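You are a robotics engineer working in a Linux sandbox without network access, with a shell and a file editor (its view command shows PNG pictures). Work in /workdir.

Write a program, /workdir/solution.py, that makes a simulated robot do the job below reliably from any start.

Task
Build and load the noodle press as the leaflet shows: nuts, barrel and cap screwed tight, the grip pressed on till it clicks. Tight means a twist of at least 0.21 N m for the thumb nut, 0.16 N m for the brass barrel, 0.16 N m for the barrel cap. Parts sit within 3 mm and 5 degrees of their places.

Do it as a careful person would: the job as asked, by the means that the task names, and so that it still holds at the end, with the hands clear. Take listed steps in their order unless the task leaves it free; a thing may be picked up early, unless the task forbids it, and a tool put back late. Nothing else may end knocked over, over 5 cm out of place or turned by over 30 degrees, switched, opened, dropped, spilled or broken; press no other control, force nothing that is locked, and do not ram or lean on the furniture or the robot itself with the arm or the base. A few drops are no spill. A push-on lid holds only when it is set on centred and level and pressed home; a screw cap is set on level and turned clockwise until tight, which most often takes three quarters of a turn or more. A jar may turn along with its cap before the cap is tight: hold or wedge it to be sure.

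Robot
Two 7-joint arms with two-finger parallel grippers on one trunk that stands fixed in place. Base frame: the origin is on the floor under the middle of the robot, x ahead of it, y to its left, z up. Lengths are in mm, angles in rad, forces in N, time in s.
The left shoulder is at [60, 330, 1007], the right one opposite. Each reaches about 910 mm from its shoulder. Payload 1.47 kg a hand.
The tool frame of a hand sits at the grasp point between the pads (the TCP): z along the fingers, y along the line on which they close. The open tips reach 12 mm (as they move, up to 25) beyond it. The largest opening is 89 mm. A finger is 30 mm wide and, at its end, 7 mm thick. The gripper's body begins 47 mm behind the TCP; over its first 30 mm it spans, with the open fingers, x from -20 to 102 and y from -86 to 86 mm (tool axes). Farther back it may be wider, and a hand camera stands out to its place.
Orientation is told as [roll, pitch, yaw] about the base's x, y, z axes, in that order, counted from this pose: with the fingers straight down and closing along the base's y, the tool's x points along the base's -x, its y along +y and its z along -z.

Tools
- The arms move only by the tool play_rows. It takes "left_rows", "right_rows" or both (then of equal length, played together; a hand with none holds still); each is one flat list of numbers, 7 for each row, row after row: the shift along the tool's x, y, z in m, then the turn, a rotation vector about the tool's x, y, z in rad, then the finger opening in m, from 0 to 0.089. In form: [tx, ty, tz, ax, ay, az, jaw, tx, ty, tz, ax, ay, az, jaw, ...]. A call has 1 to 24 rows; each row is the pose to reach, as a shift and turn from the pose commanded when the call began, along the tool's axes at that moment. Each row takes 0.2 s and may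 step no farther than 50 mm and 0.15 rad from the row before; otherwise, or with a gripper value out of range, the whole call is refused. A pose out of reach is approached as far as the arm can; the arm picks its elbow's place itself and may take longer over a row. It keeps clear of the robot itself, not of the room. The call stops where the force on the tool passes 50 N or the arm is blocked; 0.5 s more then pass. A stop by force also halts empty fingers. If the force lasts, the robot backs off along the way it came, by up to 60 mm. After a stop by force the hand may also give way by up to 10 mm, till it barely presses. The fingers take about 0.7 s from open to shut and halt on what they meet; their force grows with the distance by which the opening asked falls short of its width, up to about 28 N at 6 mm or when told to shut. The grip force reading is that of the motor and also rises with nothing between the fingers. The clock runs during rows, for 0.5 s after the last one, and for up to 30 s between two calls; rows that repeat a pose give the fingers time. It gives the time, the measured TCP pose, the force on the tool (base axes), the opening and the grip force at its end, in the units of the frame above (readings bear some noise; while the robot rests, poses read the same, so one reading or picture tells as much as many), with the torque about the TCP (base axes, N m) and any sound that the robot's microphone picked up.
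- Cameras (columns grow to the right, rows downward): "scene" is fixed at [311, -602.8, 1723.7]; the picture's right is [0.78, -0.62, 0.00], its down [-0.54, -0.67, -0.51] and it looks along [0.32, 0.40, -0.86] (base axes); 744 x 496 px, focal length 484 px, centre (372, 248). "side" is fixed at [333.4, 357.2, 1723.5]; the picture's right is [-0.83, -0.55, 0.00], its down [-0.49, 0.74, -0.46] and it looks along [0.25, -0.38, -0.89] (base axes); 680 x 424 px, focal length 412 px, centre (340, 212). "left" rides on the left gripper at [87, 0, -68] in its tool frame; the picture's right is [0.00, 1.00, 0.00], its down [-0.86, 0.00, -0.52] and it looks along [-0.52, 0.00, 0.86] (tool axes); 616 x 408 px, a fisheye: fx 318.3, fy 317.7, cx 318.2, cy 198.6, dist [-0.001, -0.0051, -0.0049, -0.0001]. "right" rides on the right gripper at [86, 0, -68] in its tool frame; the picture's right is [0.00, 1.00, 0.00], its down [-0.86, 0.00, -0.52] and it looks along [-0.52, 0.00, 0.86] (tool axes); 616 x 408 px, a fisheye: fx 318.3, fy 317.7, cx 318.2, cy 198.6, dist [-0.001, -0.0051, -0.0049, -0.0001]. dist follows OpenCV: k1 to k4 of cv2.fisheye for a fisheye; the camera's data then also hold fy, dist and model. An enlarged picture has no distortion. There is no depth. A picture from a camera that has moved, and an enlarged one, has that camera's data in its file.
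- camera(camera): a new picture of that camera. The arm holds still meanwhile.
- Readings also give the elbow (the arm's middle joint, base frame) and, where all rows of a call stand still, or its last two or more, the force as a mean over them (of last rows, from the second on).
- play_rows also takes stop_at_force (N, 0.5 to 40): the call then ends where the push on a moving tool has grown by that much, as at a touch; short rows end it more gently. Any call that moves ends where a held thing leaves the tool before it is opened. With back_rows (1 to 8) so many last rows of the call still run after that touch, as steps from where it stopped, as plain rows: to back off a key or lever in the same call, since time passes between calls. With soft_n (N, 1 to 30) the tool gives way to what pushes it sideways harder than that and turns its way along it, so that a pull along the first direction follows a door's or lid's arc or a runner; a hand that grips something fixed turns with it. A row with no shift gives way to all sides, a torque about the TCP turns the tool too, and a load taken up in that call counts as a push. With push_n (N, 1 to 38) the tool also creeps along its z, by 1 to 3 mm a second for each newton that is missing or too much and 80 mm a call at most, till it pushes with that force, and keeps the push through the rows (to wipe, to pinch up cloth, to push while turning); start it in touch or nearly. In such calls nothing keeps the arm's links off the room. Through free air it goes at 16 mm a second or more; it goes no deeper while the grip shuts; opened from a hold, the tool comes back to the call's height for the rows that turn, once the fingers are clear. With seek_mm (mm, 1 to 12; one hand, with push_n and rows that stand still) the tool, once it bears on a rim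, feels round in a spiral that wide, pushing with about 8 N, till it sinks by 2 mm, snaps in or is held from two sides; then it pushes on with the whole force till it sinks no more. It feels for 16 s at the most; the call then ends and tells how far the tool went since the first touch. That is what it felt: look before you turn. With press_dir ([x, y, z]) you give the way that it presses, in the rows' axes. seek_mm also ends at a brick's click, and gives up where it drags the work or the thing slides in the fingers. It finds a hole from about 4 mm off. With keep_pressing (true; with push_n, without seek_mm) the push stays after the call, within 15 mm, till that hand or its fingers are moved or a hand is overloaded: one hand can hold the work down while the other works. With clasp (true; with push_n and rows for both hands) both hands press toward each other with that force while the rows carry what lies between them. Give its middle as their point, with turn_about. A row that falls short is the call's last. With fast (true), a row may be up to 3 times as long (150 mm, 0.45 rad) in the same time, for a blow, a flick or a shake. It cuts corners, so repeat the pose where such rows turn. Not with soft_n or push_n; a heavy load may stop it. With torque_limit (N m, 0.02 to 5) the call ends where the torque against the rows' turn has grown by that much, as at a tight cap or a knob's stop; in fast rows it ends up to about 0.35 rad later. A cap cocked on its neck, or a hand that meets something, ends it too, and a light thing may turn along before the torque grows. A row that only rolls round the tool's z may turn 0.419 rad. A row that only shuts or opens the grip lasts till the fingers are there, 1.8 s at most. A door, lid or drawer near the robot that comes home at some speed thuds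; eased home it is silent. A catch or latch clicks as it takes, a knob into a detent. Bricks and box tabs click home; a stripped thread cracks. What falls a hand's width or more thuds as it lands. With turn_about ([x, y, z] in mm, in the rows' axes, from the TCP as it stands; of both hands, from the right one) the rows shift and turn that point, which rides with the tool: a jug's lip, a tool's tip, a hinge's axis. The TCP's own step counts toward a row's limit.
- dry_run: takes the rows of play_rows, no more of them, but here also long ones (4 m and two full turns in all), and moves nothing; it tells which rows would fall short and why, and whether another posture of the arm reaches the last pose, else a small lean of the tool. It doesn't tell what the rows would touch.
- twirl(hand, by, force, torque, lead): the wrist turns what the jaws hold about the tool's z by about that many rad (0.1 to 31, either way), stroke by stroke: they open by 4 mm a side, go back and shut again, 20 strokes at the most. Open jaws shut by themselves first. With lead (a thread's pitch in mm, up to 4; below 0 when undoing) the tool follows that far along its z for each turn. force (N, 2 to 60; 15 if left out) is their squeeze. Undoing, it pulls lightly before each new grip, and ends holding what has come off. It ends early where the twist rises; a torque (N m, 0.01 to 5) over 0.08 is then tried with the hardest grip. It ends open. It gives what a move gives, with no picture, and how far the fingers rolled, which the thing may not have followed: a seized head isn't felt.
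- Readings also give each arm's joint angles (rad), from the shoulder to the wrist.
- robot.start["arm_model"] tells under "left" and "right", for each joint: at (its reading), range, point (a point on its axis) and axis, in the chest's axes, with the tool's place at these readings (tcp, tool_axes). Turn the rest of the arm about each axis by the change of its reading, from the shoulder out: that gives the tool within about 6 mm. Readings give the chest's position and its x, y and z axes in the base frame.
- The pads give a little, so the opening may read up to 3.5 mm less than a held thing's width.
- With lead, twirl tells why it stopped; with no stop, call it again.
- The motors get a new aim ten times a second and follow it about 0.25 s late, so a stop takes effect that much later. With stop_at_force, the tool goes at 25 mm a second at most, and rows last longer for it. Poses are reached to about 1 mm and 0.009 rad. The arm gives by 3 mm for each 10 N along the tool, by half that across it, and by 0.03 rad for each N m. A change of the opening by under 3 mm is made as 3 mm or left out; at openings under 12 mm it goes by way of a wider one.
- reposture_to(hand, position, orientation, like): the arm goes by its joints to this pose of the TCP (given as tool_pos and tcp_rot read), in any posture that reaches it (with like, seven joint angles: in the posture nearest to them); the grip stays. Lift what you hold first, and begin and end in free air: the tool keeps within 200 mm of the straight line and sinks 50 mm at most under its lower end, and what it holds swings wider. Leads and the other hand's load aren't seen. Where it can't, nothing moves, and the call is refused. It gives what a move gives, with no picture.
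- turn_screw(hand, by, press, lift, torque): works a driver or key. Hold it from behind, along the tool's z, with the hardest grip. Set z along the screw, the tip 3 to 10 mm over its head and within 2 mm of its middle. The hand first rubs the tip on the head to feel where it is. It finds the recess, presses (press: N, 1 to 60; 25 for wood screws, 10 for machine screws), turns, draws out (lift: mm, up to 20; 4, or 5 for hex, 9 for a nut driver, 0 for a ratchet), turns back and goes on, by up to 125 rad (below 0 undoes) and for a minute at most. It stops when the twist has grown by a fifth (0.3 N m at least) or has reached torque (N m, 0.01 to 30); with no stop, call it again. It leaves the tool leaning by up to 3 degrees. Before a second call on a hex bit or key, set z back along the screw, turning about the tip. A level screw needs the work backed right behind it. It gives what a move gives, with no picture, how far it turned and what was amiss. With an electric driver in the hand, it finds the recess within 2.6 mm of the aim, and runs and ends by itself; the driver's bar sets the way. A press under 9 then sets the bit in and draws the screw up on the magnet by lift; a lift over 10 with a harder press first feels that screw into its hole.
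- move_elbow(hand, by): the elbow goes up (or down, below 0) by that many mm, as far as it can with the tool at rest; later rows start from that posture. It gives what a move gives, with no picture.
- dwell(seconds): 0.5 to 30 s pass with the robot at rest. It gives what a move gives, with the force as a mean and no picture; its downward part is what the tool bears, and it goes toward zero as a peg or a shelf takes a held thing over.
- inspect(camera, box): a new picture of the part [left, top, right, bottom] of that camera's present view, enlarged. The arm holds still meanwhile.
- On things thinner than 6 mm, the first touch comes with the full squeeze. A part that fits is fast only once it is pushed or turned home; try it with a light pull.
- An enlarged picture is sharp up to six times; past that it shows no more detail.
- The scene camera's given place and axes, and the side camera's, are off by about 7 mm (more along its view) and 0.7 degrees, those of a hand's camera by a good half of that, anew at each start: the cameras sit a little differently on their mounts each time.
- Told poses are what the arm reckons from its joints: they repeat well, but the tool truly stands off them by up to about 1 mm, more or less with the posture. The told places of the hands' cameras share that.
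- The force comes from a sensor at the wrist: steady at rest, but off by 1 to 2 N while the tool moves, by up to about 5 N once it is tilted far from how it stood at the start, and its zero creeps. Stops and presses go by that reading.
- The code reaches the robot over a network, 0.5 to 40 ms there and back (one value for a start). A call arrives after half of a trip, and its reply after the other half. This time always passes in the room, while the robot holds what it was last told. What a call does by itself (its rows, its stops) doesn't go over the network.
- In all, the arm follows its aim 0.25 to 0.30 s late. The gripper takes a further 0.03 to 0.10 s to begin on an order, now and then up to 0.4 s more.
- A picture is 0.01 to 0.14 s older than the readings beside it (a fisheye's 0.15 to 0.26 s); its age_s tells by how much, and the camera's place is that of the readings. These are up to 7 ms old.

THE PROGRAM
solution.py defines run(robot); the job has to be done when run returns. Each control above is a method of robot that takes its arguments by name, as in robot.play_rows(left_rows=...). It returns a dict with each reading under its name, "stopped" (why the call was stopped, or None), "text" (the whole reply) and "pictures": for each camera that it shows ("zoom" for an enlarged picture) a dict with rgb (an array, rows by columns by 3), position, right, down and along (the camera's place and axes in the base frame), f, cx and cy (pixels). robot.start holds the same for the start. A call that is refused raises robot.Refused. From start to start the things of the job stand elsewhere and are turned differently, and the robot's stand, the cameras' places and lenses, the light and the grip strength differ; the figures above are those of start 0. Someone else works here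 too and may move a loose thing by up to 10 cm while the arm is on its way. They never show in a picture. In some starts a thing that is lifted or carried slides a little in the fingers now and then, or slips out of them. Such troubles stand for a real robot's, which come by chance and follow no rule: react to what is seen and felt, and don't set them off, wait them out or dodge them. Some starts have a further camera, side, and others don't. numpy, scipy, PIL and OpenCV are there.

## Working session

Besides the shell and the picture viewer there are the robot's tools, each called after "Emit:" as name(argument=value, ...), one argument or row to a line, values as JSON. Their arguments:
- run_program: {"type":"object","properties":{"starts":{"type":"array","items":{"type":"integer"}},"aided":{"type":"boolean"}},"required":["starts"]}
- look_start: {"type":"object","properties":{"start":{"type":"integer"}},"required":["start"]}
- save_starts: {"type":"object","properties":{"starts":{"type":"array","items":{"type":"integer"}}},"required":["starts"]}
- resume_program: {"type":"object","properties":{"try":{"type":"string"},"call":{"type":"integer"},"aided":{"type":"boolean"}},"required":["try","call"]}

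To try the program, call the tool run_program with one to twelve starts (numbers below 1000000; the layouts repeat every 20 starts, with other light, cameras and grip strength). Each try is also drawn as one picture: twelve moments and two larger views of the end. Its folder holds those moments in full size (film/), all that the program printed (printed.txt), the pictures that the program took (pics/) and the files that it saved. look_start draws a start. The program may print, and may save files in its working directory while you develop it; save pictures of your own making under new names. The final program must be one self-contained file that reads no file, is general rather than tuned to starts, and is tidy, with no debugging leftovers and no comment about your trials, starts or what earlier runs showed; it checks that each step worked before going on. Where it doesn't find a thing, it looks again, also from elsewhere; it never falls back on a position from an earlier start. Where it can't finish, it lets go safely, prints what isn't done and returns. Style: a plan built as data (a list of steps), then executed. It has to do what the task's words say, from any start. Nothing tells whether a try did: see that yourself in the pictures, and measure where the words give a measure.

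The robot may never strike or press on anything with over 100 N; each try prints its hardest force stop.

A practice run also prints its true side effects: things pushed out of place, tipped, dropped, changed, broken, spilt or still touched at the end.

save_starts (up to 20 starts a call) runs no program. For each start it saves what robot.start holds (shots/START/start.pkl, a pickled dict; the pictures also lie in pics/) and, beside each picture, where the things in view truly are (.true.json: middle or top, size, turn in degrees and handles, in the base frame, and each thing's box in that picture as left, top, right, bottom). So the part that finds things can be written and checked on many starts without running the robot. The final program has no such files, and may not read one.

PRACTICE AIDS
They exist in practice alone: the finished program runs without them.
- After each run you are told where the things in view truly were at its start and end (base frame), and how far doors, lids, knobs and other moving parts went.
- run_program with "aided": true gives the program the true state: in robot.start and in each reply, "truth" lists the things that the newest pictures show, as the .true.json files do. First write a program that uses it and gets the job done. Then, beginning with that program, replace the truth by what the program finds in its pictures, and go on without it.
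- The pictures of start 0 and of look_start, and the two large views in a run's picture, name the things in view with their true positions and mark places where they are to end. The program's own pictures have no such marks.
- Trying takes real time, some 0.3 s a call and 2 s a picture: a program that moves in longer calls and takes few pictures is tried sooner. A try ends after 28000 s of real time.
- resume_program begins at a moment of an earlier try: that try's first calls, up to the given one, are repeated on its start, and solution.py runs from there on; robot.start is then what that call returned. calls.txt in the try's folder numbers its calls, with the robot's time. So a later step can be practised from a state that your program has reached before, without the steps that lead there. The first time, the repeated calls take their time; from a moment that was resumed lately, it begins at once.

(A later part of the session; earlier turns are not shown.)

```bash
cd /workdir; cat src/e_fit.py src/f_find.py src/g_scene.py
```

```text
# ---------------------------------------------------------------- fitting shapes to pictures

SLIDE_X, SLIDE_Y, SLIDE_Z, TURN_X, TURN_Y, TURN_Z = np.eye(6)


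def in_sight(picture, points, things):
    """Which points the picture shows, unhidden by the things or by the hand that took it."""
    eye = picture.pose.p
    seen = picture.shows(picture.project(points))
    for thing in things:
        seen[seen] &= ~thing.hides(points[seen], eye)
    if picture.tool is not None:
        for low, high in hand_boxes(picture.gap)[[0, 1, 2, 5, 6, 7, 10]]:
            seen[seen] &= ~Block("", low - 1, high + 1).hides(picture.tool.inner(points[seen]), picture.tool.inner(eye))
    return seen


class Outline:
    """The edges that some things should show in a picture."""

    def __init__(self, picture, things, others=(), count=400):
        def trace(spacing):
            rows = []
            for thing in things:
                part = np.vstack([solid.outline(thing.pose.inner(picture.pose.p), spacing) for solid in thing.solids])
                rows.append(np.c_[thing.pose.outer(part[:, :3]), part[:, 3:6] @ thing.pose.R.T,
                                  part[:, 6:9] @ thing.pose.R.T, part[:, 9]])
            rows = np.vstack(rows)
            return rows[rows[:, 9] > 0]

        def shown(rows):
            return in_sight(picture, rows[:, :3] + 0.3 * rows[:, 6:9], [*things, *others])

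        self.picture = picture
        rows = trace(max(6.0 * shown(trace(6.0)).sum() / count, 0.5))
        rows = rows[shown(rows)]
        self.points, self.tangents, self.weights = rows[:, :3], rows[:, 3:6], rows[:, 9]
        self.length = self.weights.sum()
        self.weights = self.weights / max(self.length, 1e-9)
        self.pixels = picture.project(self.points)
        self.along = unit(picture.project(self.points + 0.1 * self.tangents) - self.pixels)
        self.across = self.along[:, ::-1] * (1, -1)

    def flow(self, motions, pivot):
        """How far each pixel moves for one unit of each motion (a shift and a turn about the pivot)."""
        moves = [motion[:3] + np.cross(motion[3:], self.points - pivot) for motion in motions]
        return np.array([self.picture.project(self.points + 1e-3 * move) - self.pixels for move in moves]) * 1e3

    def agreement(self, pixels, blur):
        """How well the picture's edges run along the outline laid at these pixels, from about 0 to 1."""
        nx, ny = self.across.T
        return np.einsum("...nk,nk->...", self.picture.filtered(edges, blur, pixels),
                         np.c_[nx * nx - ny * ny, 2 * nx * ny] * self.weights[:, None])

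    def share(self, found):
        """The share of the outline that was found; edges that all run one way count for little."""
        part, whole = (np.linalg.det(self.across.T * weights @ self.across) for weights in (self.weights * found, self.weights))
        return np.sqrt(abs(part) / (whole + 1e-4))

    def nearest_edges(self, within):
        """For each point, how many pixels across the outline the likeliest edge lies, and how clear it is."""
        offsets = np.arange(-2.5 * within - 1, 2.5 * within + 1.01, 0.5)
        line = self.pixels[:, None] + offsets[:, None] * self.across[:, None]
        shades = sum(self.picture.filtered(tones, 0.9, line + k * self.along[:, None]) for k in (-2, 0, 2)) / 3
        steps = 3.0 * np.sqrt(np.mean((shades[:, 2:] - shades[:, :-2]) ** 2, axis=2))
        before, here, after, offsets = steps[:, :-2], steps[:, 1:-1], steps[:, 2:], offsets[2:-2]
        clear = here ** 2 / (here ** 2 + 10 ** 2) * ((here > before) & (here >= after))
        best = np.arange(len(here)), np.argmax(clear * np.sqrt(here) * np.exp(-0.5 * (offsets / within) ** 2), axis=1)
        fine = 0.25 * (after - before)[best] / np.maximum((2 * here - before - after)[best], 1e-6)
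        return offsets[best[1]] + np.clip(fine, -0.25, 0.25), clear[best]


def moved(things, motion, pivot):
    return [thing.at(thing.pose.turned(motion[3:], pivot).shifted(motion[:3])) for thing in things]


def sweep(picture, things, motions, ranges, others=(), steps=12):
    """Moves the things together, within a range for each motion, to where their edges agree best."""
    pivot = things[0].middle
    for _ in range(4):
        outline = Outline(picture, things, others, 250)
        if len(outline.points) < 20:
            break
        flow = outline.flow(motions, pivot)
        speeds = np.sqrt(np.mean(np.sum(flow ** 2, axis=2), axis=1))
        blur = float(np.clip(np.ceil(max(np.multiply(ranges, speeds)) / steps), 1, 12))
        axes = [np.linspace(-r, r, 2 * min(int(np.ceil(r * s / blur)), 2 * steps) + 1) for r, s in zip(ranges, speeds)]
        grid = np.stack(np.meshgrid(*axes), axis=-1).reshape(-1, len(motions))
        scores = np.concatenate([outline.agreement(outline.pixels + np.tensordot(part, flow, 1), blur)
                                 for part in np.array_split(grid, len(grid) // 1000 + 1)])
        motion = grid[np.argmax(scores)] @ np.array(motions)
        things, pivot, ranges = moved(things, motion, pivot), pivot + motion[:3], 3 * blur / speeds
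        if blur < 2:
            break
    return things


def snap(picture, things, motions, others=(), doubts=None):
    """Draws the things onto the nearest edges; gives them and the share of their outline that was found.

    doubts tell how far each motion is expected to go; without them the motions are free.
    """
    pivot, gone = things[0].middle, np.zeros(len(motions))
    stiffness = np.diag(1e-3 / np.square(doubts if doubts is not None else np.full(len(motions), 30.0)))
    found = 0.0
    for within in (3.0, 2.0, 1.5, 1.0):
        outline = Outline(picture, things, others, 500)
        if len(outline.points) < 20:
            return things, 0.0
        offsets, clear = outline.nearest_edges(within)
        slopes = np.einsum("mnk,nk->nm", outline.flow(motions, pivot), outline.across)
        step = np.zeros(len(motions))
        for _ in range(6):
            weights = outline.weights * clear / (1 + ((offsets - slopes @ step) / (0.6 * within)) ** 2) ** 2
            step = np.linalg.solve(slopes.T * weights @ slopes + stiffness, slopes.T @ (weights * offsets) - stiffness @ gone)
        found = outline.share(clear * (abs(offsets - slopes @ step) < max(1.2, 0.3 * picture.scale(pivot))))
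        motion = step @ np.array(motions)
        things, pivot, gone = moved(things, motion, pivot), pivot + motion[:3], gone + step
    return things, found


def slid(picture, thing):
    """A held thing where a close-up shows it; a slide between the fingers is believed only if it fits clearly better."""
    fit = partial(snap, picture, motions=np.eye(6), doubts=[0.7, 0.7, 0.7, 0.025, 0.025, 0.03])
    (seen,), found = fit(sweep(picture, [thing], [SLIDE_Z], [24], steps=32))
    if found < 1.5 * fit([thing])[1] + 0.05:
        return thing
    note("  SLID", thing.kind, seen.middle - thing.middle, round(found, 2))  # DEBUG
    return thing.shifted(UP * (seen.middle - thing.middle))


def mount_error(pictures, sightings):
    """How a hand camera sits off its told place, from pictures of one thing and its fitted pose in each.

    Gives that error in tool axes, the thing where it truly is, and the mean miss that is left, in mm.
    """
    marks = []
    for picture, thing in zip(pictures, sightings):
        outline = Outline(picture, [thing], count=300)
        offsets, clear = outline.nearest_edges(1.0)
        weights = np.sqrt(outline.weights * clear * (abs(offsets) < 1.5)) / picture.scale(thing.middle)
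        marks.append((thing.pose.inner(outline.points), outline.pixels + offsets[:, None] * outline.across,
                      outline.across * weights[:, None]))

    def unpack(x):
        return Pose(x[:3], turn(x[3:6] / 100)), sightings[0].pose.turned(UP * x[9] / 100).shifted(x[6:9])

    def misses(x):
        error, pose = unpack(x)
        rows = [np.sum((picture.project((picture.tool @ error.inverse() @ picture.tool.inverse() @ pose).outer(points))
                        - pixels) * across, axis=1) for picture, (points, pixels, across) in zip(pictures, marks)]
        return np.concatenate([*rows, x[:3] / 15, x[3:6] / 3.5, [(pose.p[2] - TABLE_HEIGHT) / 4, x[9] / 100]])

    fit = least_squares(misses, np.zeros(10))
    error, pose = unpack(fit.x)
    return error, sightings[0].at(pose), np.sqrt(2 * fit.cost / len(pictures))


# ---------------------------------------------------------------- finding things

MAIN_COLOUR = {kind: solids[0].colour for kind, solids in SHAPES.items()}
SYMMETRY = {"base": THIRD, "yoke": THIRD, "rack": np.pi}
SURE = {kind: 0.33 if kind in ("base", "rack") else 0.45 for kind in SHAPES}
# The tilts, in degrees, with which a part may come to rest. Those that end at 90 are alike at both ends.
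RESTS = {"cup": (0, 73, 180), "leg": (0, 90), "nut": (0, 90, 180), "die": (0, 90), "barrel": (0, 94, 180),
         "dough": (0, 90), "plunger": (0, 103), "cap": (0, 90, 180), "grip": (0, 59, 90, 180)}


def upright(thing):
    return thing.axis[2] > 0.9


def lying(thing):
    return abs(thing.axis[2]) <= 0.9


def turnable(thing):
    """Whether a turn about the vertical changes the thing's look."""
    return thing.kind in SYMMETRY or lying(thing)


def resting(kind, place, R):
    """A thing with these axes that rests on the table with its middle over a place."""
    thing = Thing(kind, Pose(place - R[:, 2] * HEIGHT[kind] / 2, R))
    return thing.shifted(UP * (TABLE_HEIGHT - thing.bottom))


def sight_step(thing, eye):
    """The shift along the line of sight that raises a thing by a millimetre."""
    return (eye - thing.middle) / (eye - thing.middle)[2]


def settled(thing, eye, others):
    """A thing moved along the line of sight till it rests on the table or on one of the flat things there."""
    ray = sight_step(thing, eye)
    thing = thing.shifted(ray * (TABLE_HEIGHT - thing.bottom))
    flats = [other for other in others if other.kind in SYMMETRY and other.pose.p[2] < TABLE_HEIGHT + 5
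             and span(other.middle - thing.middle) < 130]
    points = thing.points - 3 * unit(flat(thing.points - thing.middle)) + 0.5 * UP
    clear = (rise for rise in range(20)
             if all(other.hides(points + rise * ray, points + rise * ray + 20 * UP).mean() < 0.03 for other in flats))
    return thing.shifted(ray * next(clear, 20))


def face(picture, thing, solid):
    """The points of one of a thing's solids that show its colour; a mirror does where it mirrors the ceiling."""
    surface = solid.surface(2.5 if thing.kind == "leg" else RADIUS[thing.kind] / 8 + 1)
    points, normals = thing.pose.outer(surface[:, :3] + 0.3 * surface[:, 3:]), surface[:, 3:] @ thing.pose.R.T
    rays = unit(picture.pose.p - points)
    facing = np.sum(normals * rays, axis=1)
    points = points[(facing > 0.3) & ((2 * facing * normals[:, 2] - rays[:, 2] > 0.2) | (solid.colour != "mirror"))]
    return points[~thing.hides(points, picture.pose.p)]


def face_middle(picture, thing):
    """The middle of what a thing shows in its main colour."""
    faces = [face(picture, thing, solid) for solid in thing.solids if solid.colour == MAIN_COLOUR[thing.kind]]
    return np.vstack([thing.middle, *faces]).mean(0)


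def colour_share(picture, thing, others=()):
    """How much of a thing's surface shows in the right colour, and how much of it is in sight at all."""
    faces = [face(picture, thing, solid) for solid in thing.solids]
    right = np.concatenate([picture.coloured(solid.colour, picture.project(points[in_sight(picture, points, others)]))
                            for solid, points in zip(thing.solids, faces)])
    return right.sum() / max(len(right), 1), len(right) / max(sum(map(len, faces)), 1)


def match(picture, things, reach, swing=0.2, others=()):
    """Fits resting things near where they are believed to be; the first one's score tells how well."""
    motions = [SLIDE_X, SLIDE_Y, TURN_Z] if turnable(things[0]) else [SLIDE_X, SLIDE_Y]
    swept = sweep(picture, things, motions, [reach, reach, swing][:len(motions)], others, 20 - 5 * len(motions))
    if things[0].kind == "base":
        swept = sweep(picture, snap(picture, swept, motions[:2], others)[0], [TURN_Z], [2 * swing], others, 60)
    things, found = max((snap(picture, start, motions, others) for start in (things, swept)), key=lambda fit: fit[1])
    colour, seen = colour_share(picture, things[0], [*things[1:], *others])
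    return [replace(things[0], score=found * min(colour / 0.7, 1.0) * min(seen / 0.3, 1.0)), *things[1:]]


def recognise(picture, kind, tilts, mark, others, yaw=0.0):
    """The best fit of a thing, at rest with one of the tilts or leaning on something, that shows round a mark."""
    def best_of(guesses, reach, swing):
        fits = [match(picture, [settled(guess, picture.pose.p, others)], reach, swing, others)[0] for guess in guesses]
        return max(fits, key=lambda thing: thing.score)

    guesses, others = [], [other for other in others if span(other.middle - mark) < 200 + RADIUS[other.kind]]
    for tilt in tilts:
        period = SYMMETRY.get(kind, 0.1) if tilt % 180 == 0 else np.pi if tilts[-1] == 90 else 2 * np.pi
        for swing in np.arange(-period / 2, period / 2 - 0.01, rad(30)):
            guess = resting(kind, mark, turn(UP * (yaw + swing)) @ turn([0, rad(tilt), 0]))
            guesses.append(guess.shifted(mark - face_middle(picture, guess)))
    best = best_of([best_of(guesses, 8 + RADIUS[kind] / 4, rad(17))], 5, 0.1)
    if lying(best) and any(span(other.points - best.middle).min() < 45 for other in others if other.kind in SYMMETRY):
        across = unit(np.cross(UP, best.axis))
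        leaning = best_of([best.at(best.pose.turned(across * rad(lean), best.middle)) for lean in (-18, -9, 9, 18)], 8, 0.25)
        best = leaning if leaning.score > 1.15 * best.score else best
    return best


def likely_marks(picture, kind, places, others):
    """Where over a grid of places there are patches of a kind's colour and size, the likeliest first."""
    cell = span(places[0, 1] - places[0, 0])
    marks = places + UP * min(HEIGHT[kind] * 0.7, 25 if kind in ("cup", "barrel", "dough", "grip") else 11)
    cover = picture.coloured(MAIN_COLOUR[kind], picture.project(marks)).astype(np.float32)
    cover[cover > 0] *= in_sight(picture, marks[cover > 0], [other for other in others if other.kind != "base"])
    size = np.clip(RADIUS[kind] / 2, HEIGHT[kind] / 7, 25 if kind == "rack" else 45) / cell
    patch = cv2.GaussianBlur(cover, (0, 0), size) - 0.8 * cv2.GaussianBlur(cover, (0, 0), 2 * size)
    peaks = (patch > 0.04) & (patch == ndimage.maximum_filter(patch, int(2 * size) + 3))
    return marks[peaks][np.argsort(-patch[peaks])]


def overlaps(thing, other):
    """Whether two things would stand in each other."""
    points = np.vstack([other.points, other.middle])
    points = points[(points[:, 2] > thing.bottom + 3) & (points[:, 2] < thing.points[:, 2].max() + 20)]
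    nearest = span(points - thing.middle).min(initial=np.inf)
    return nearest < 0.7 * min(RADIUS[thing.kind], 28) and {thing.kind, other.kind} != {"leg", "rack"}


# ---------------------------------------------------------------- what is known of the scene

PARTS = {"base": 1, "yoke": 1, "rack": 1, "leg": 3, "cup": 1, "barrel": 1, "cap": 1, "dough": 1, "plunger": 1,
         "die": 1, "grip": 1, "nut": 3}


def segment_distance(points, a, b):
    share = np.clip((points - a) @ (b - a) / ((b - a) @ (b - a)), 0, 1)
    return np.linalg.norm(points - a - share[:, None] * (b - a), axis=1)


class Lost(Trouble):
    """A thing is not where it was believed to be."""

    def __init__(self, thing):
        super().__init__(f"the {thing.kind} is not where it was")
        self.thing = thing


class Scene:
    """The table, the loose things on it, and the press as far as it is built.

    Tumbled kinds may lie any way up; refuted things were looked for closely and were not there.
    """

    def __init__(self, table):
        self.table = table
        self.loose = []
        self.press = []
        self.tumbled = {"barrel"}
        self.refuted = []

    @property
    def things(self):
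        return self.press + self.loose

    @property
    def base(self):
        if not self.press:
            raise Trouble("the base is nowhere to be seen")
        return self.press[0]

    def without(self, *things):
        return [thing for thing in self.things if thing not in things]

    def near(self, thing):
        return [other for other in self.without(thing) if span(other.middle - thing.middle) < 130 + RADIUS[other.kind]]

    def missing(self, kind):
        return PARTS[kind] - sum(thing.kind == kind for thing in self.things)

    def group(self, thing):
        """A thing and all that moves along with it."""
        if thing in self.press:
            return self.press
        legs = [leg for leg in self.loose if leg.kind == "leg" and self.on_rack(leg)]
        return [thing, *legs] if thing.kind == "rack" else [thing]

    def on_rack(self, leg):
        return upright(leg) and abs(leg.pose.p[2] - self.table.z - RACK_TOP) < 2

    def forget(self, thing):
        self.loose = [other for other in self.loose if other not in self.group(thing)]
        self.refuted.append(thing)

    def tilts(self, kind):
        return RESTS.get(kind, (0,)) if kind in self.tumbled else (0,)

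    def move(self, thing, pose):
        pivot, vector = thing.pose.p, turn_vector(pose.R @ thing.pose.R.T)
        for member in self.group(thing):
            member.pose = member.pose.turned(vector, pivot).shifted(pose.p - pivot)

    def on_table(self, eye, point):
        """Whether a point lies over the table and is not seen against the leaflet."""
        table, sight = self.table, np.linspace(point, point + 400 * unit(eye - point), 30)
        return table.margin(point) > -25 and point @ table.inward > table.front - 8 and table.leaflet_distance(sight).min() > 5

    def places(self, near=None, reach=150.0):
        """A grid of places over the whole top, or near a point."""
        table = self.table
        depths, asides = np.arange(-60, 560, 4.0), np.arange(table.ends[0] - 60, table.ends[1] + 60, 4.0)
        if near is not None:
            steps = np.arange(-reach, reach, 3.0)
            depths, asides = near @ table.inward - table.front + steps, near @ table.along + steps
        return table.place(*np.meshgrid(depths, asides))

    def sightings(self, picture, kind, others, near=None):
        """Things of a kind that a picture surely shows besides the others, the best fit first."""
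        pegs = [rack.pose @ peg for rack in others if (rack.kind, kind) == ("rack", "leg") for peg in PEGS]
        on_table = partial(self.on_table, picture.pose.p)
        marks = filter(on_table, likely_marks(picture, kind, self.places(near, 150 + RADIUS[kind]), others))
        guesses = itertools.chain((match(picture, [Thing(kind, peg)], 12, others=others)[0] for peg in pegs),
                                  (recognise(picture, kind, self.tilts(kind), mark, others)
                                   for mark in itertools.islice(marks, 5 + PARTS[kind])))
        found, wanted = [], PARTS[kind] - sum(other.kind == kind for other in others)
        refuted = [thing for thing in self.refuted if thing.kind == kind]
        while sum(thing.score > SURE[kind] + 0.12 for thing in found) < wanted and (guess := next(guesses, None)):
            rivals = [thing for thing in found if overlaps(guess, thing)]
            barred = others if picture.tool and guess.score > SURE[kind] + 0.2 else others + refuted
            if guess.score > max([SURE[kind]] + [rival.score for rival in rivals]):
                if on_table(guess.middle) and not any(overlaps(guess, other) for other in barred):
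                    found = [thing for thing in found if thing not in rivals] + [guess]
        return sorted(found, key=lambda thing: -thing.score)[:wanted]

    def add_missing(self, picture):
        """Takes in the things not yet known that a picture shows; a fixed camera is first lined up on the base."""
        if self.press and not picture.tool:
            seen = match(picture, self.press, 35)[0]
            if seen.score > 0.85 * SURE["base"]:
                picture.pose = picture.pose.shifted(self.base.middle - seen.middle)
        for kind in PARTS:
            if self.missing(kind):
                found = self.sightings(picture, kind, self.things)
                (self.press if kind == "base" else self.loose).extend(found)
                note("found", kind, *[f"{f.middle.round()} {np.degrees(f.tilt):.0f} {f.score:.2f}" for f in found])  # DEBUG

    def update(self, picture, near, carried=()):
        """Brings the things round a place up to date from a hand camera's picture; gives those that are gone."""
        gone = []
        for thing in [self.base, *self.loose]:
            group = self.group(thing)
            others = [other for other in self.near(thing) if other not in group] + [*carried]
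            if span(thing.middle - near) < 190 + RADIUS[thing.kind] and colour_share(picture, thing, others)[1] > 0.6:
                seen = match(picture, group, 16 if thing.kind == "leg" else 22, others=others)[0]
                note("  update", thing.kind, (seen.middle - thing.middle)[:2].round(1), round(seen.score, 2))  # DEBUG
                if seen.score > 0.85 * SURE[thing.kind]:
                    self.move(thing, seen.pose)
                else:
                    gone.append(thing)
        for thing in list(gone):
            found = self.sightings(picture, thing.kind, [*self.without(*gone, *self.group(thing)), *carried], thing.middle)
            note("  gone", thing.kind, *[f"{f.middle.round()} {f.score:.2f}" for f in found])  # DEBUG
            if found:
                self.move(thing, min(found, key=lambda other: np.linalg.norm(other.middle - thing.middle)).pose)
                gone.remove(thing)
        return gone

    def clearance(self, arm, pose, gap, points):
        """How far the hand and the forearm stay off the points, the table and the leaflet."""
        boxes, corners = hand_boxes(gap), hand_corners(pose, gap)
        joints = np.array([*pose.outer([[0, 0, -150], [0, 0, -WRIST_BACK - 25]]), *arm.posture(pose)[:2]])
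        spaces = [corners[[2, 3, 4, 7, 8, 9, 10, 11, 12, 13, 14], :, 2].min() - self.table.z,
                  joints[:, 2].min() - 55 - self.table.z,
                  self.table.leaflet_distance(corners.reshape(-1, 3)).min() - 8,
                  self.table.leaflet_distance(joints).min() - 60]
        spaces += [segment_distance(points, a, b).min(initial=np.inf) - radius
                   for a, b, radius in zip(joints, joints[1:], (55, 70, 75))]
        local = pose.inner(points)
        local = local[np.all((local > (-90, -120, -180)) & (local < (140, 120, 55)), axis=1)][:, None]
        beyond = np.maximum(boxes[:, 0] - local, local - boxes[:, 1])
        return (np.linalg.norm(np.maximum(beyond, 0), axis=2) + np.minimum(beyond.max(2), 0)).min(initial=min(30, *spaces))


def cloud(things):
    return np.vstack([np.zeros((0, 3)), *(thing.points for thing in things)])
```

```bash
cd /workdir; cat src/h_plan.py src/i_move.py
```

```text
# ---------------------------------------------------------------- choosing grasps


@dataclass(frozen=True)
class Hold:
    """How a part is taken."""
    width: float            # between the pads
    low: float              # the height on the part down to which the fingertips go
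    floor: float            # the height on the part that a tilted finger's corner stays above
    waist: float            # the height on the part at which it is held when it is not upright
    tilt: float             # the most tilt, in degrees, with which it is brought to the press
    high: float = np.inf    # the height on the part that the fingertips go down to at any tilt
    aside: float = 0.0      # how far off the middle of the pads it is held
    jaw: float = 0.0        # the opening asked for; soft things are only just touched


HOLDS = {
    "cup": Hold(81.2, 17, 10, 24, 35),
    "leg": Hold(18.0, 55, 40, 38, 40),
    "yoke": Hold(65.6, 2, 2, 7, 20, high=8.5, aside=9.5),
    "nut": Hold(29.8, 4, 2, 11, 30),
    "die": Hold(39.8, 9.5, 9.5, 11, 10, high=11.5),
    "barrel": Hold(48.6, 45, 25, 45, 30),
    "dough": Hold(37.0, 20, 12, 21, 35, jaw=34.5),
    "plunger": Hold(11.0, 55, 42, 42, 40),
    "cap": Hold(56.0, 8, 3, 11, 20),
    "grip": Hold(44.0, 10, 3, 20, 20),
}
TILTS = range(0, 66, 5)
SPARE = 9.0
HOVER = 100.0


@dataclass(frozen=True)
class Transfer:
    """A way to bring a thing to a goal: the arm, the tool's pose at the pick, and the thing's pose at the end."""
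    cost: float
    arm: Arm
    pick: Pose
    goal: Pose


def open_gap(kind):
    return min(HOLDS[kind].width + 2 * SPARE, OPEN)


def grasp_pose(thing, heading, tilt):
    """The tool's pose for holding a thing."""
    hold, R = HOLDS[thing.kind], hand_axes(heading, tilt)
    if not upright(thing):
        waist = thing.pose.outer(UP * (hold.waist if lying(thing) else HEIGHT[thing.kind] - hold.waist))
        inward = R @ (15.5, 0, -min(0.6 * hold.waist, 16))
        corner = waist - inward * min((waist[2] - thing.bottom - 2.7) / inward[2], 1)
        return Pose(corner - R @ (-15.5, 0, fingertip(hold.width)), R)
    aside = -min(16 * np.sin(tilt), 8.0)
    if hold.aside:
        aside = -hold.aside * np.sign(np.cos(3 * (heading - bearing(thing.pose.R[:, 0]))))
    aside = min(aside, (hold.high - 2) / max(np.sin(tilt), 0.01) - 15.5)
    height = np.clip(hold.floor + (15.5 + aside) * np.sin(tilt), hold.low, hold.high)
    return Pose(thing.pose.outer(UP * height) - R @ (aside, 0, fingertip(hold.width)), R)


def headings(thing, arm):
    """The headings with which a thing can be taken."""
    if lying(thing):
        return bearing(thing.axis) + np.array([np.pi, 0])
    if thing.kind == "yoke":
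        return bearing(thing.pose.R[:, 0]) + np.arange(6) * np.pi / 3
    return arm.azimuth(thing.middle) + rad(np.arange(-140, 141, 10))


def pose_cost(scene, arm, pose, gap, points, rise):
    """How awkward it is to come straight down to a pose from so far above it; infinite if it can't be done."""
    if not (arm.reaches(pose) and arm.reaches(pose.raised(rise))):
        return np.inf
    points = points[points[:, 2] > hand_corners(pose, gap)[..., 2].min() - 2]
    space = min(scene.clearance(arm, pose.raised(height), gap, points) for height in (0, 30, 65))
    if space < 2.5:
        return np.inf
    return (0.2 * max(18 - space, 0) ** 2 + 2 * abs(arm.swing(pose)) + 0.5 * max(15 - arm.slack(pose), 0)
            + 60 * max(0.4 - arm.posture(pose).bend, 0))


def picks(scene, thing, arm, tilt, points):
    """The costs and tool poses with which an arm can take a thing at this tilt, the best first."""
    poses = [grasp_pose(thing, heading, tilt) for heading in headings(thing, arm)]
    costs = [pose_cost(scene, arm, pose, open_gap(thing.kind), points, 60) for pose in poses]
    return [(costs[index] + np.degrees(tilt), poses[index]) for index in np.argsort(costs) if costs[index] < np.inf]


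def pick_cost(scene, arms, thing, obstacles):
    """How awkward the best way to take a thing is."""
    points = cloud(obstacles)
    return min((cost for arm in arms for tilt in TILTS for cost, _ in picks(scene, thing, arm, rad(tilt), points)),
               default=np.inf)


def best_transfer(scene, arms, thing, goals, tilts, rise=60.0):
    """The least awkward way to bring a thing to one of the goals, or None."""
    best, points = Transfer(np.inf, None, None, None), cloud(scene.without(thing))
    for tilt, arm in itertools.product(tilts, arms):
        options = picks(scene, thing, arm, rad(tilt), points) if tilt < best.cost else []
        for cost, pick in options[:6 if turnable(thing) else 1]:
            for goal in goals:
                place = goal @ thing.pose.inverse() @ pick
                if place.R[2, 2] < -0.3 and cost < best.cost:
                    total = cost + pose_cost(scene, arm, place, min(HOLDS[thing.kind].width + 10, OPEN), points, rise)
                    best = min(best, Transfer(total, arm, pick, goal), key=lambda transfer: transfer.cost)
    return best if best.arm else None


def spins(pose, step, pivot=None):
    """A pose turned about the vertical by all multiples of so many degrees."""
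    return [pose.turned(UP * rad(yaw), pivot) for yaw in range(0, 360, step)]


def turned_goals(thing, pose):
    """A goal with all the turns about the vertical that leave the thing's fit the same."""
    return spins(pose, 120 if thing.kind == "yoke" else 10)


def free_places(scene, thing, arms, count=12):
    """Places on the table where a thing can wait, roomy and within easy reach of the arms; the best first."""
    table = scene.table
    places = table.place(*np.meshgrid(np.arange(RADIUS[thing.kind] + 40, 340, 15), np.arange(*table.ends, 15)))
    places = np.array([place for place in places.reshape(-1, 3) if table.margin(place) > RADIUS[thing.kind] + 30])
    room = cKDTree(flat(cloud(scene.without(thing)))).query(flat(places))[0] - RADIUS[thing.kind]
    costs = np.where(room > 22, 2 * np.maximum(70 - room, 0), np.inf) + np.maximum(210 - span(places - scene.base.middle), 0)
    for arm in arms:
        distance = span(places - arm.shoulder)
        costs += np.maximum(distance - 660, 0) + 0.1 * abs(distance - 500)
    chosen = []
    while len(chosen) < count and costs.min() < np.inf:
        chosen.append(places[np.argmin(costs)])
        costs[span(places - chosen[-1]) < 40] = np.inf
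    return chosen


def righting_transfer(scene, arms, thing):
    """A way to tip a thing up, on to its foot if one roll of the forearm goes that far; or None."""
    if upright(thing):
        return None
    angle = max(thing.tilt - rad(rest) for rest in RESTS[thing.kind] if thing.tilt - rad(rest) < rad(113))
    options, points = [], cloud(scene.without(thing))
    for arm in arms:
        starts = [(cost, pick) for tilt in TILTS if rad(tilt + 45) > min(angle, rad(109))
                  for cost, pick in picks(scene, thing, arm, rad(tilt), points)
                  if cost < tilt + 35 and pick.R[:, 0] @ flat(thing.axis) < 0.01 and abs(arm.swing(pick)) > rad(35)]
        places = free_places(scene, thing, [arm]) if starts else []
        for (cost, pick), place, swing in itertools.product(starts[:4], places, range(40, 111, 23)):
            yaw = arm.azimuth(place) + np.sign(arm.swing(pick)) * rad(swing) - heading_of(pick.R)
            goal = resting(thing.kind, place, turn(UP * yaw) @ turn(-angle * pick.R[:, 1]) @ thing.pose.R).pose
            end = goal @ thing.pose.inverse() @ pick
            options.append(Transfer(cost + pose_cost(scene, arm, end, open_gap(thing.kind), points, 60), arm, pick, goal))
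    return min((option for option in options if option.cost < np.inf), key=lambda option: option.cost, default=None)


def staging_transfer(scene, arms, thing, onward=None):
    """A way to bring a thing to a free place, one from which onward() finds a way on; or None."""
    options, present, points = [], thing.pose, cloud(scene.without(thing))
    builder = min(arms, key=lambda arm: span(scene.base.middle - arm.shoulder))
    for arm in [arm for arm in arms if any(picks(scene, thing, arm, rad(tilt), points) for tilt in TILTS)]:
        enough = len(options) + 4
        for place in free_places(scene, thing, [arm, builder]):
            pose = resting(thing.kind, place, thing.pose.R).pose
            across = arm.azimuth(place) - bearing(thing.axis) + rad([100, -100])
            choices = [[pose.turned(UP * yaw, place)] for yaw in across] if lying(thing) else [spins(pose, 15)]
            for goals in choices:
                first = best_transfer(scene, [arm], thing, goals, TILTS) if len(options) < enough else None
                if first:
                    thing.pose = first.goal
                    second = onward() if onward else first
                    thing.pose = present
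                    options += [replace(first, cost=first.cost + second.cost)] if second else []
    return min(options, key=lambda transfer: transfer.cost, default=None)


# ---------------------------------------------------------------- moving about and looking

# Swing and tilt in degrees; then how far above its lowest view, short of the thing and beside it the hand stands.
CALIBRATION_VIEWS = ((140, 0, 100, 0, 0), (140, 0, 0, 0, 0), (70, 0, 0, 10, 0), (0, 25, 20, 60, 90), (0, 25, 0, 40, -70),
                     (-70, 0, 0, 10, 0), (-140, 0, 0, 0, 0))


class Observer:
    """Moves the arms through free air and keeps the scene up to date."""

    def __init__(self, robot):
        self.link = Link(robot)
        self.arms = [Arm(self.link, side) for side in ("right", "left")]
        self.cameras = [camera for camera in ("scene", "side") if camera in robot.start["pictures"]]
        self.scene = Scene(Table(Picture(robot.start["pictures"]["scene"])))

    def way(self, arm, goal, gap):
        """The lowest way to a pose, swinging round the shoulder, that keeps well clear of everything.

        A load climbs gently from where the hand has just looked; farther off, things may have been moved.
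        """
        scene, points = self.scene, cloud(self.scene.things)
        tree = cKDTree(points)

        @lru_cache(maxsize=None)
        def space(*polar):
            pose = arm.from_polar(polar)
            loads = [thing.points for thing in arm.carried(pose)]
            return min([scene.clearance(arm, pose, gap, points), arm.lowest(pose, gap) - scene.table.z]
                       + [min(tree.query(load)[0].min(), scene.table.leaflet_distance(load).min()) for load in loads])

        def line(a, b):
            return np.linspace(a, b, int(np.max(abs(b - a) / (0.04, 25, 25, 0.25, 0.15))) + 2)

        start, end, distance = arm.polar(arm.pose, True), arm.polar(goal), span(goal.p - arm.pose.p)
        needs = min(1.0, space(*start) - 3), 20.0, min(1.0, space(*end) - 3)
        if distance < 10 and max(abs(end - start)[3:]) < 0.05:
            needs = [min(needs)] * 3
        hang = max(pose.p[2] - arm.lowest(pose, gap) for pose in (arm.pose, goal))
        track, cruise = line(start, end), (scene.table.z + 105 + hang) * (distance > 70)
        heights = np.full(len(track), max(start[2], end[2], cruise))
        if arm.held and cruise:
            heights = np.minimum(np.linspace(start[2], start[2] + distance / 2, len(track)), cruise)
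            heights[[0, -1]] = start[2], max(end[2], heights[-1])
        for _ in range(20):
            track[:, 2] = np.minimum(np.maximum.accumulate(heights), np.maximum.accumulate(heights[::-1])[::-1])
            tight = [space(*polar) <= needs[1] for polar in track]
            heights = track[:, 2] + 20 * ndimage.binary_dilation(tight)
        legs = line(start, track[0])[1:], track, line(track[-1], end)[:-1]
        if not all(space(*polar) > need for leg, need in zip(legs, needs) for polar in leg):
            raise Trouble(f"there is no free way for the {arm.side} arm")
        return [arm.from_polar(polar) for polar in np.vstack(legs)] + [goal]

    def travel(self, arm, goal, jaw=None):
        for other in self.arms:
            if other is not arm:
                self.park(other)
        if not arm.held and span(goal.p - arm.pose.p) > 100 and arm.contorted():
            self.park(arm)
        arm.go(*self.way(arm, goal, max(arm.gap, jaw or 0)), speed=130 if arm.held else 200, jaw=jaw)
        arm.lift_elbow()
        note("  travel", arm.side, goal.p.round(), "joints", arm.reading("joint angles"), "off", (arm.pose.p - goal.p).round(1))  # DEBUG

    def park(self, arm):
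        """Swings an arm aside and gives it back its plain posture, with the elbow on top."""
        if not arm.parked:
            azimuth = bearing(self.scene.table.inward) + np.sign(arm.shoulder[1]) * rad(70)
            pose = arm.from_polar([azimuth, 280, 1100, 0, 0])
            arm.go(*self.way(arm, pose, arm.gap))
            if abs(arm.reading("joint angles")[2]) > 0.3:
                self.link.call("reposture_to", hand=arm.side, position=pose.p.tolist(),
                               orientation=Rotation.from_matrix(pose.R @ FINGERS_DOWN).as_euler("xyz").tolist(),
                               like=[float(-arm.roll_sign * azimuth), -0.68, 0, 2.24, 0, 1.58, 0])
            arm.parked = True

    def nearest_arm(self, place):
        return min(self.arms, key=lambda arm: span(place - arm.shoulder))

    def hover(self, arm, place, swing=0.0):
        """Brings a hand camera over a place; tells whether there is room for that."""
        scene, points = self.scene, cloud(self.scene.things)
        height = points[span(points - place) < 170, 2].max(initial=scene.table.z + 90) + 60
        pose = arm.from_polar([arm.azimuth(place), max(span(place - arm.shoulder), 300), height, swing, 0])
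        if room := scene.clearance(arm, pose, OPEN, points) > 20:
            self.travel(arm, pose, OPEN)
        return room

    def survey(self, near=UP):
        """Looks for all that is not known yet: with the fixed cameras, then by hand, beginning near a place."""
        scene, table = self.scene, self.scene.table
        top, spots = (table.place(*np.meshgrid(depths, np.arange(table.ends[0] + step / 2, table.ends[1], step))).reshape(-1, 3)
                      for depths, step in ((np.arange(10, 480, 30), 30), ([80, 220, 350], 170)))

        def pictures():
            for arm in sorted(self.arms, key=lambda arm: arm.parked):
                self.park(arm)
            yield from (self.link.mosaic(camera, np.vstack([top, top + 80 * UP])) for camera in self.cameras)
            for spot in sorted(spots, key=lambda spot: span(spot - near)):
                arm = self.nearest_arm(spot)
                if span(spot - arm.shoulder) < 850 and self.hover(arm, spot):
                    yield arm.look()

        views = pictures()
        while any(scene.missing(kind) for kind in PARTS) and (picture := next(views, None)):
            scene.add_missing(picture)
            keep("survey", picture, scene.things)  # DEBUG

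    def calibrate(self, arm):
        """Finds how a hand camera truly sits, from views all round the base or, if that is too far, another thing."""
        scene = self.scene
        thing = min([scene.base, *(thing for thing in scene.loose if thing.kind in ("yoke", "cup", "cap", "dough", "nut"))],
                    key=lambda thing: max(span(thing.middle - arm.shoulder) - 690, 0) - RADIUS[thing.kind])
        first, pictures = thing.middle, []
        motions = [SLIDE_X, SLIDE_Y, SLIDE_Z] + ([TURN_Z] if turnable(thing) else [])

        def fit(picture, reach):
            seen = sweep(picture, match(picture, [thing], reach, others=scene.without(thing)), motions[:3], [3, 3, 10])
            return snap(picture, seen, motions, scene.without(thing))[0][0]

        height = max(cloud(scene.group(thing))[:, 2].max() + 70, scene.table.z + 135)
        for swing, tilt, rise, short, aside in CALIBRATION_VIEWS:
            radius = span(thing.middle - arm.shoulder) - short
            view = [arm.azimuth(thing.middle) + aside / radius, radius, height + rise, rad(swing), rad(tilt)]
            self.travel(arm, arm.from_polar(view), OPEN)
            if not pictures:
                seen = match(arm.look(), [thing], 40)[0]
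                if seen.score > SURE[thing.kind] and not any(other.mount_error for other in self.arms):
                    for other in scene.things:
                        other.pose = other.pose.shifted(seen.middle - first)
                self.glance(arm, thing)
            pictures.append(arm.look(thing.points, 15))
        error, sightings = Pose(np.zeros(3)), [fit(picture, 18) for picture in pictures]
        for _ in range(2):
            change, seen, miss = mount_error(pictures, sightings)
            error = change @ error
            for picture in pictures:
                picture.remount(change)
            sightings = [snap(picture, [seen], motions, scene.without(thing))[0][0] for picture in pictures]
        note("calibrated", arm.side, "on", thing.kind, error.p, np.degrees(turn_vector(error.R)), "miss", round(miss, 2), "z", round(seen.pose.p[2], 1), truly(seen), *[(s.pose.p - seen.pose.p).round(1) for s in sightings])  # DEBUG
        [keep(f"cal{n}", p, [s]) for n, (p, s) in enumerate(zip(pictures, sightings))]  # DEBUG
        if miss > 0.6:
            raise Trouble(f"the views of the {arm.side} camera do not agree")
        arm.mount_error = error
        scene.move(thing, seen.pose.raised(thing.pose.p[2] - seen.pose.p[2]))

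    def glance(self, arm, thing):
        """Makes sure with the hand camera that a thing and its neighbours are still where they were."""
        scene = self.scene
        picture = arm.look()
        gone = scene.update(picture, thing.middle, arm.carried())
        keep("glance", picture, scene.things)  # DEBUG
        if thing in gone:
            raise Lost(thing)

    def examine(self, arm, thing):
        """Takes a close look at which way up a thing lies and, if it is a leg, whether it stands on the rack."""
        scene = self.scene
        picture, others = arm.look(thing.points, 25), scene.near(thing)
        known = match(picture, [thing], 6, 0.1, others)[0]
        mark, ray = face_middle(picture, known), sight_step(known, picture.pose.p)
        fits = [recognise(picture, thing.kind, scene.tilts(thing.kind), mark, others, bearing(thing.axis))]
        if thing.kind == "leg":
            fits += [match(picture, [known.shifted(ray * (scene.table.z + top - known.bottom))], 6, 0.1, others)[0]
                     for top in (0, RACK_TOP)]
        seen = max(fits, key=lambda fit: fit.score)
        note("  examine", thing.kind, round(known.score, 2), [round(fit.score, 2) for fit in fits], round(np.degrees(seen.tilt)), truly(seen))  # DEBUG
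        keep("examine", picture, [seen], others)  # DEBUG
        if seen.score > max(1.15 * known.score, 0.7 * SURE[thing.kind]):
            thing.pose = seen.pose

    def measure(self, arm, thing, reach=6.0):
        """Takes a close look at a loose thing, or at a part of the press; gives how far it stood off."""
        scene, before = self.scene, thing.points
        picture, others = arm.look(thing.points, reach + 6), scene.near(thing) + arm.carried()
        seen = match(picture, [thing], reach, 0.08, others)[0]
        note("  measure", thing.kind, (seen.middle - thing.middle)[:2].round(1), round(seen.score, 2), truly(seen))  # DEBUG
        keep("measure", picture, [seen], others)  # DEBUG
        if seen.score < 0.7 * SURE[thing.kind]:
            return np.inf
        scene.move(thing, seen.pose)
        return span(thing.points - before).max()
```

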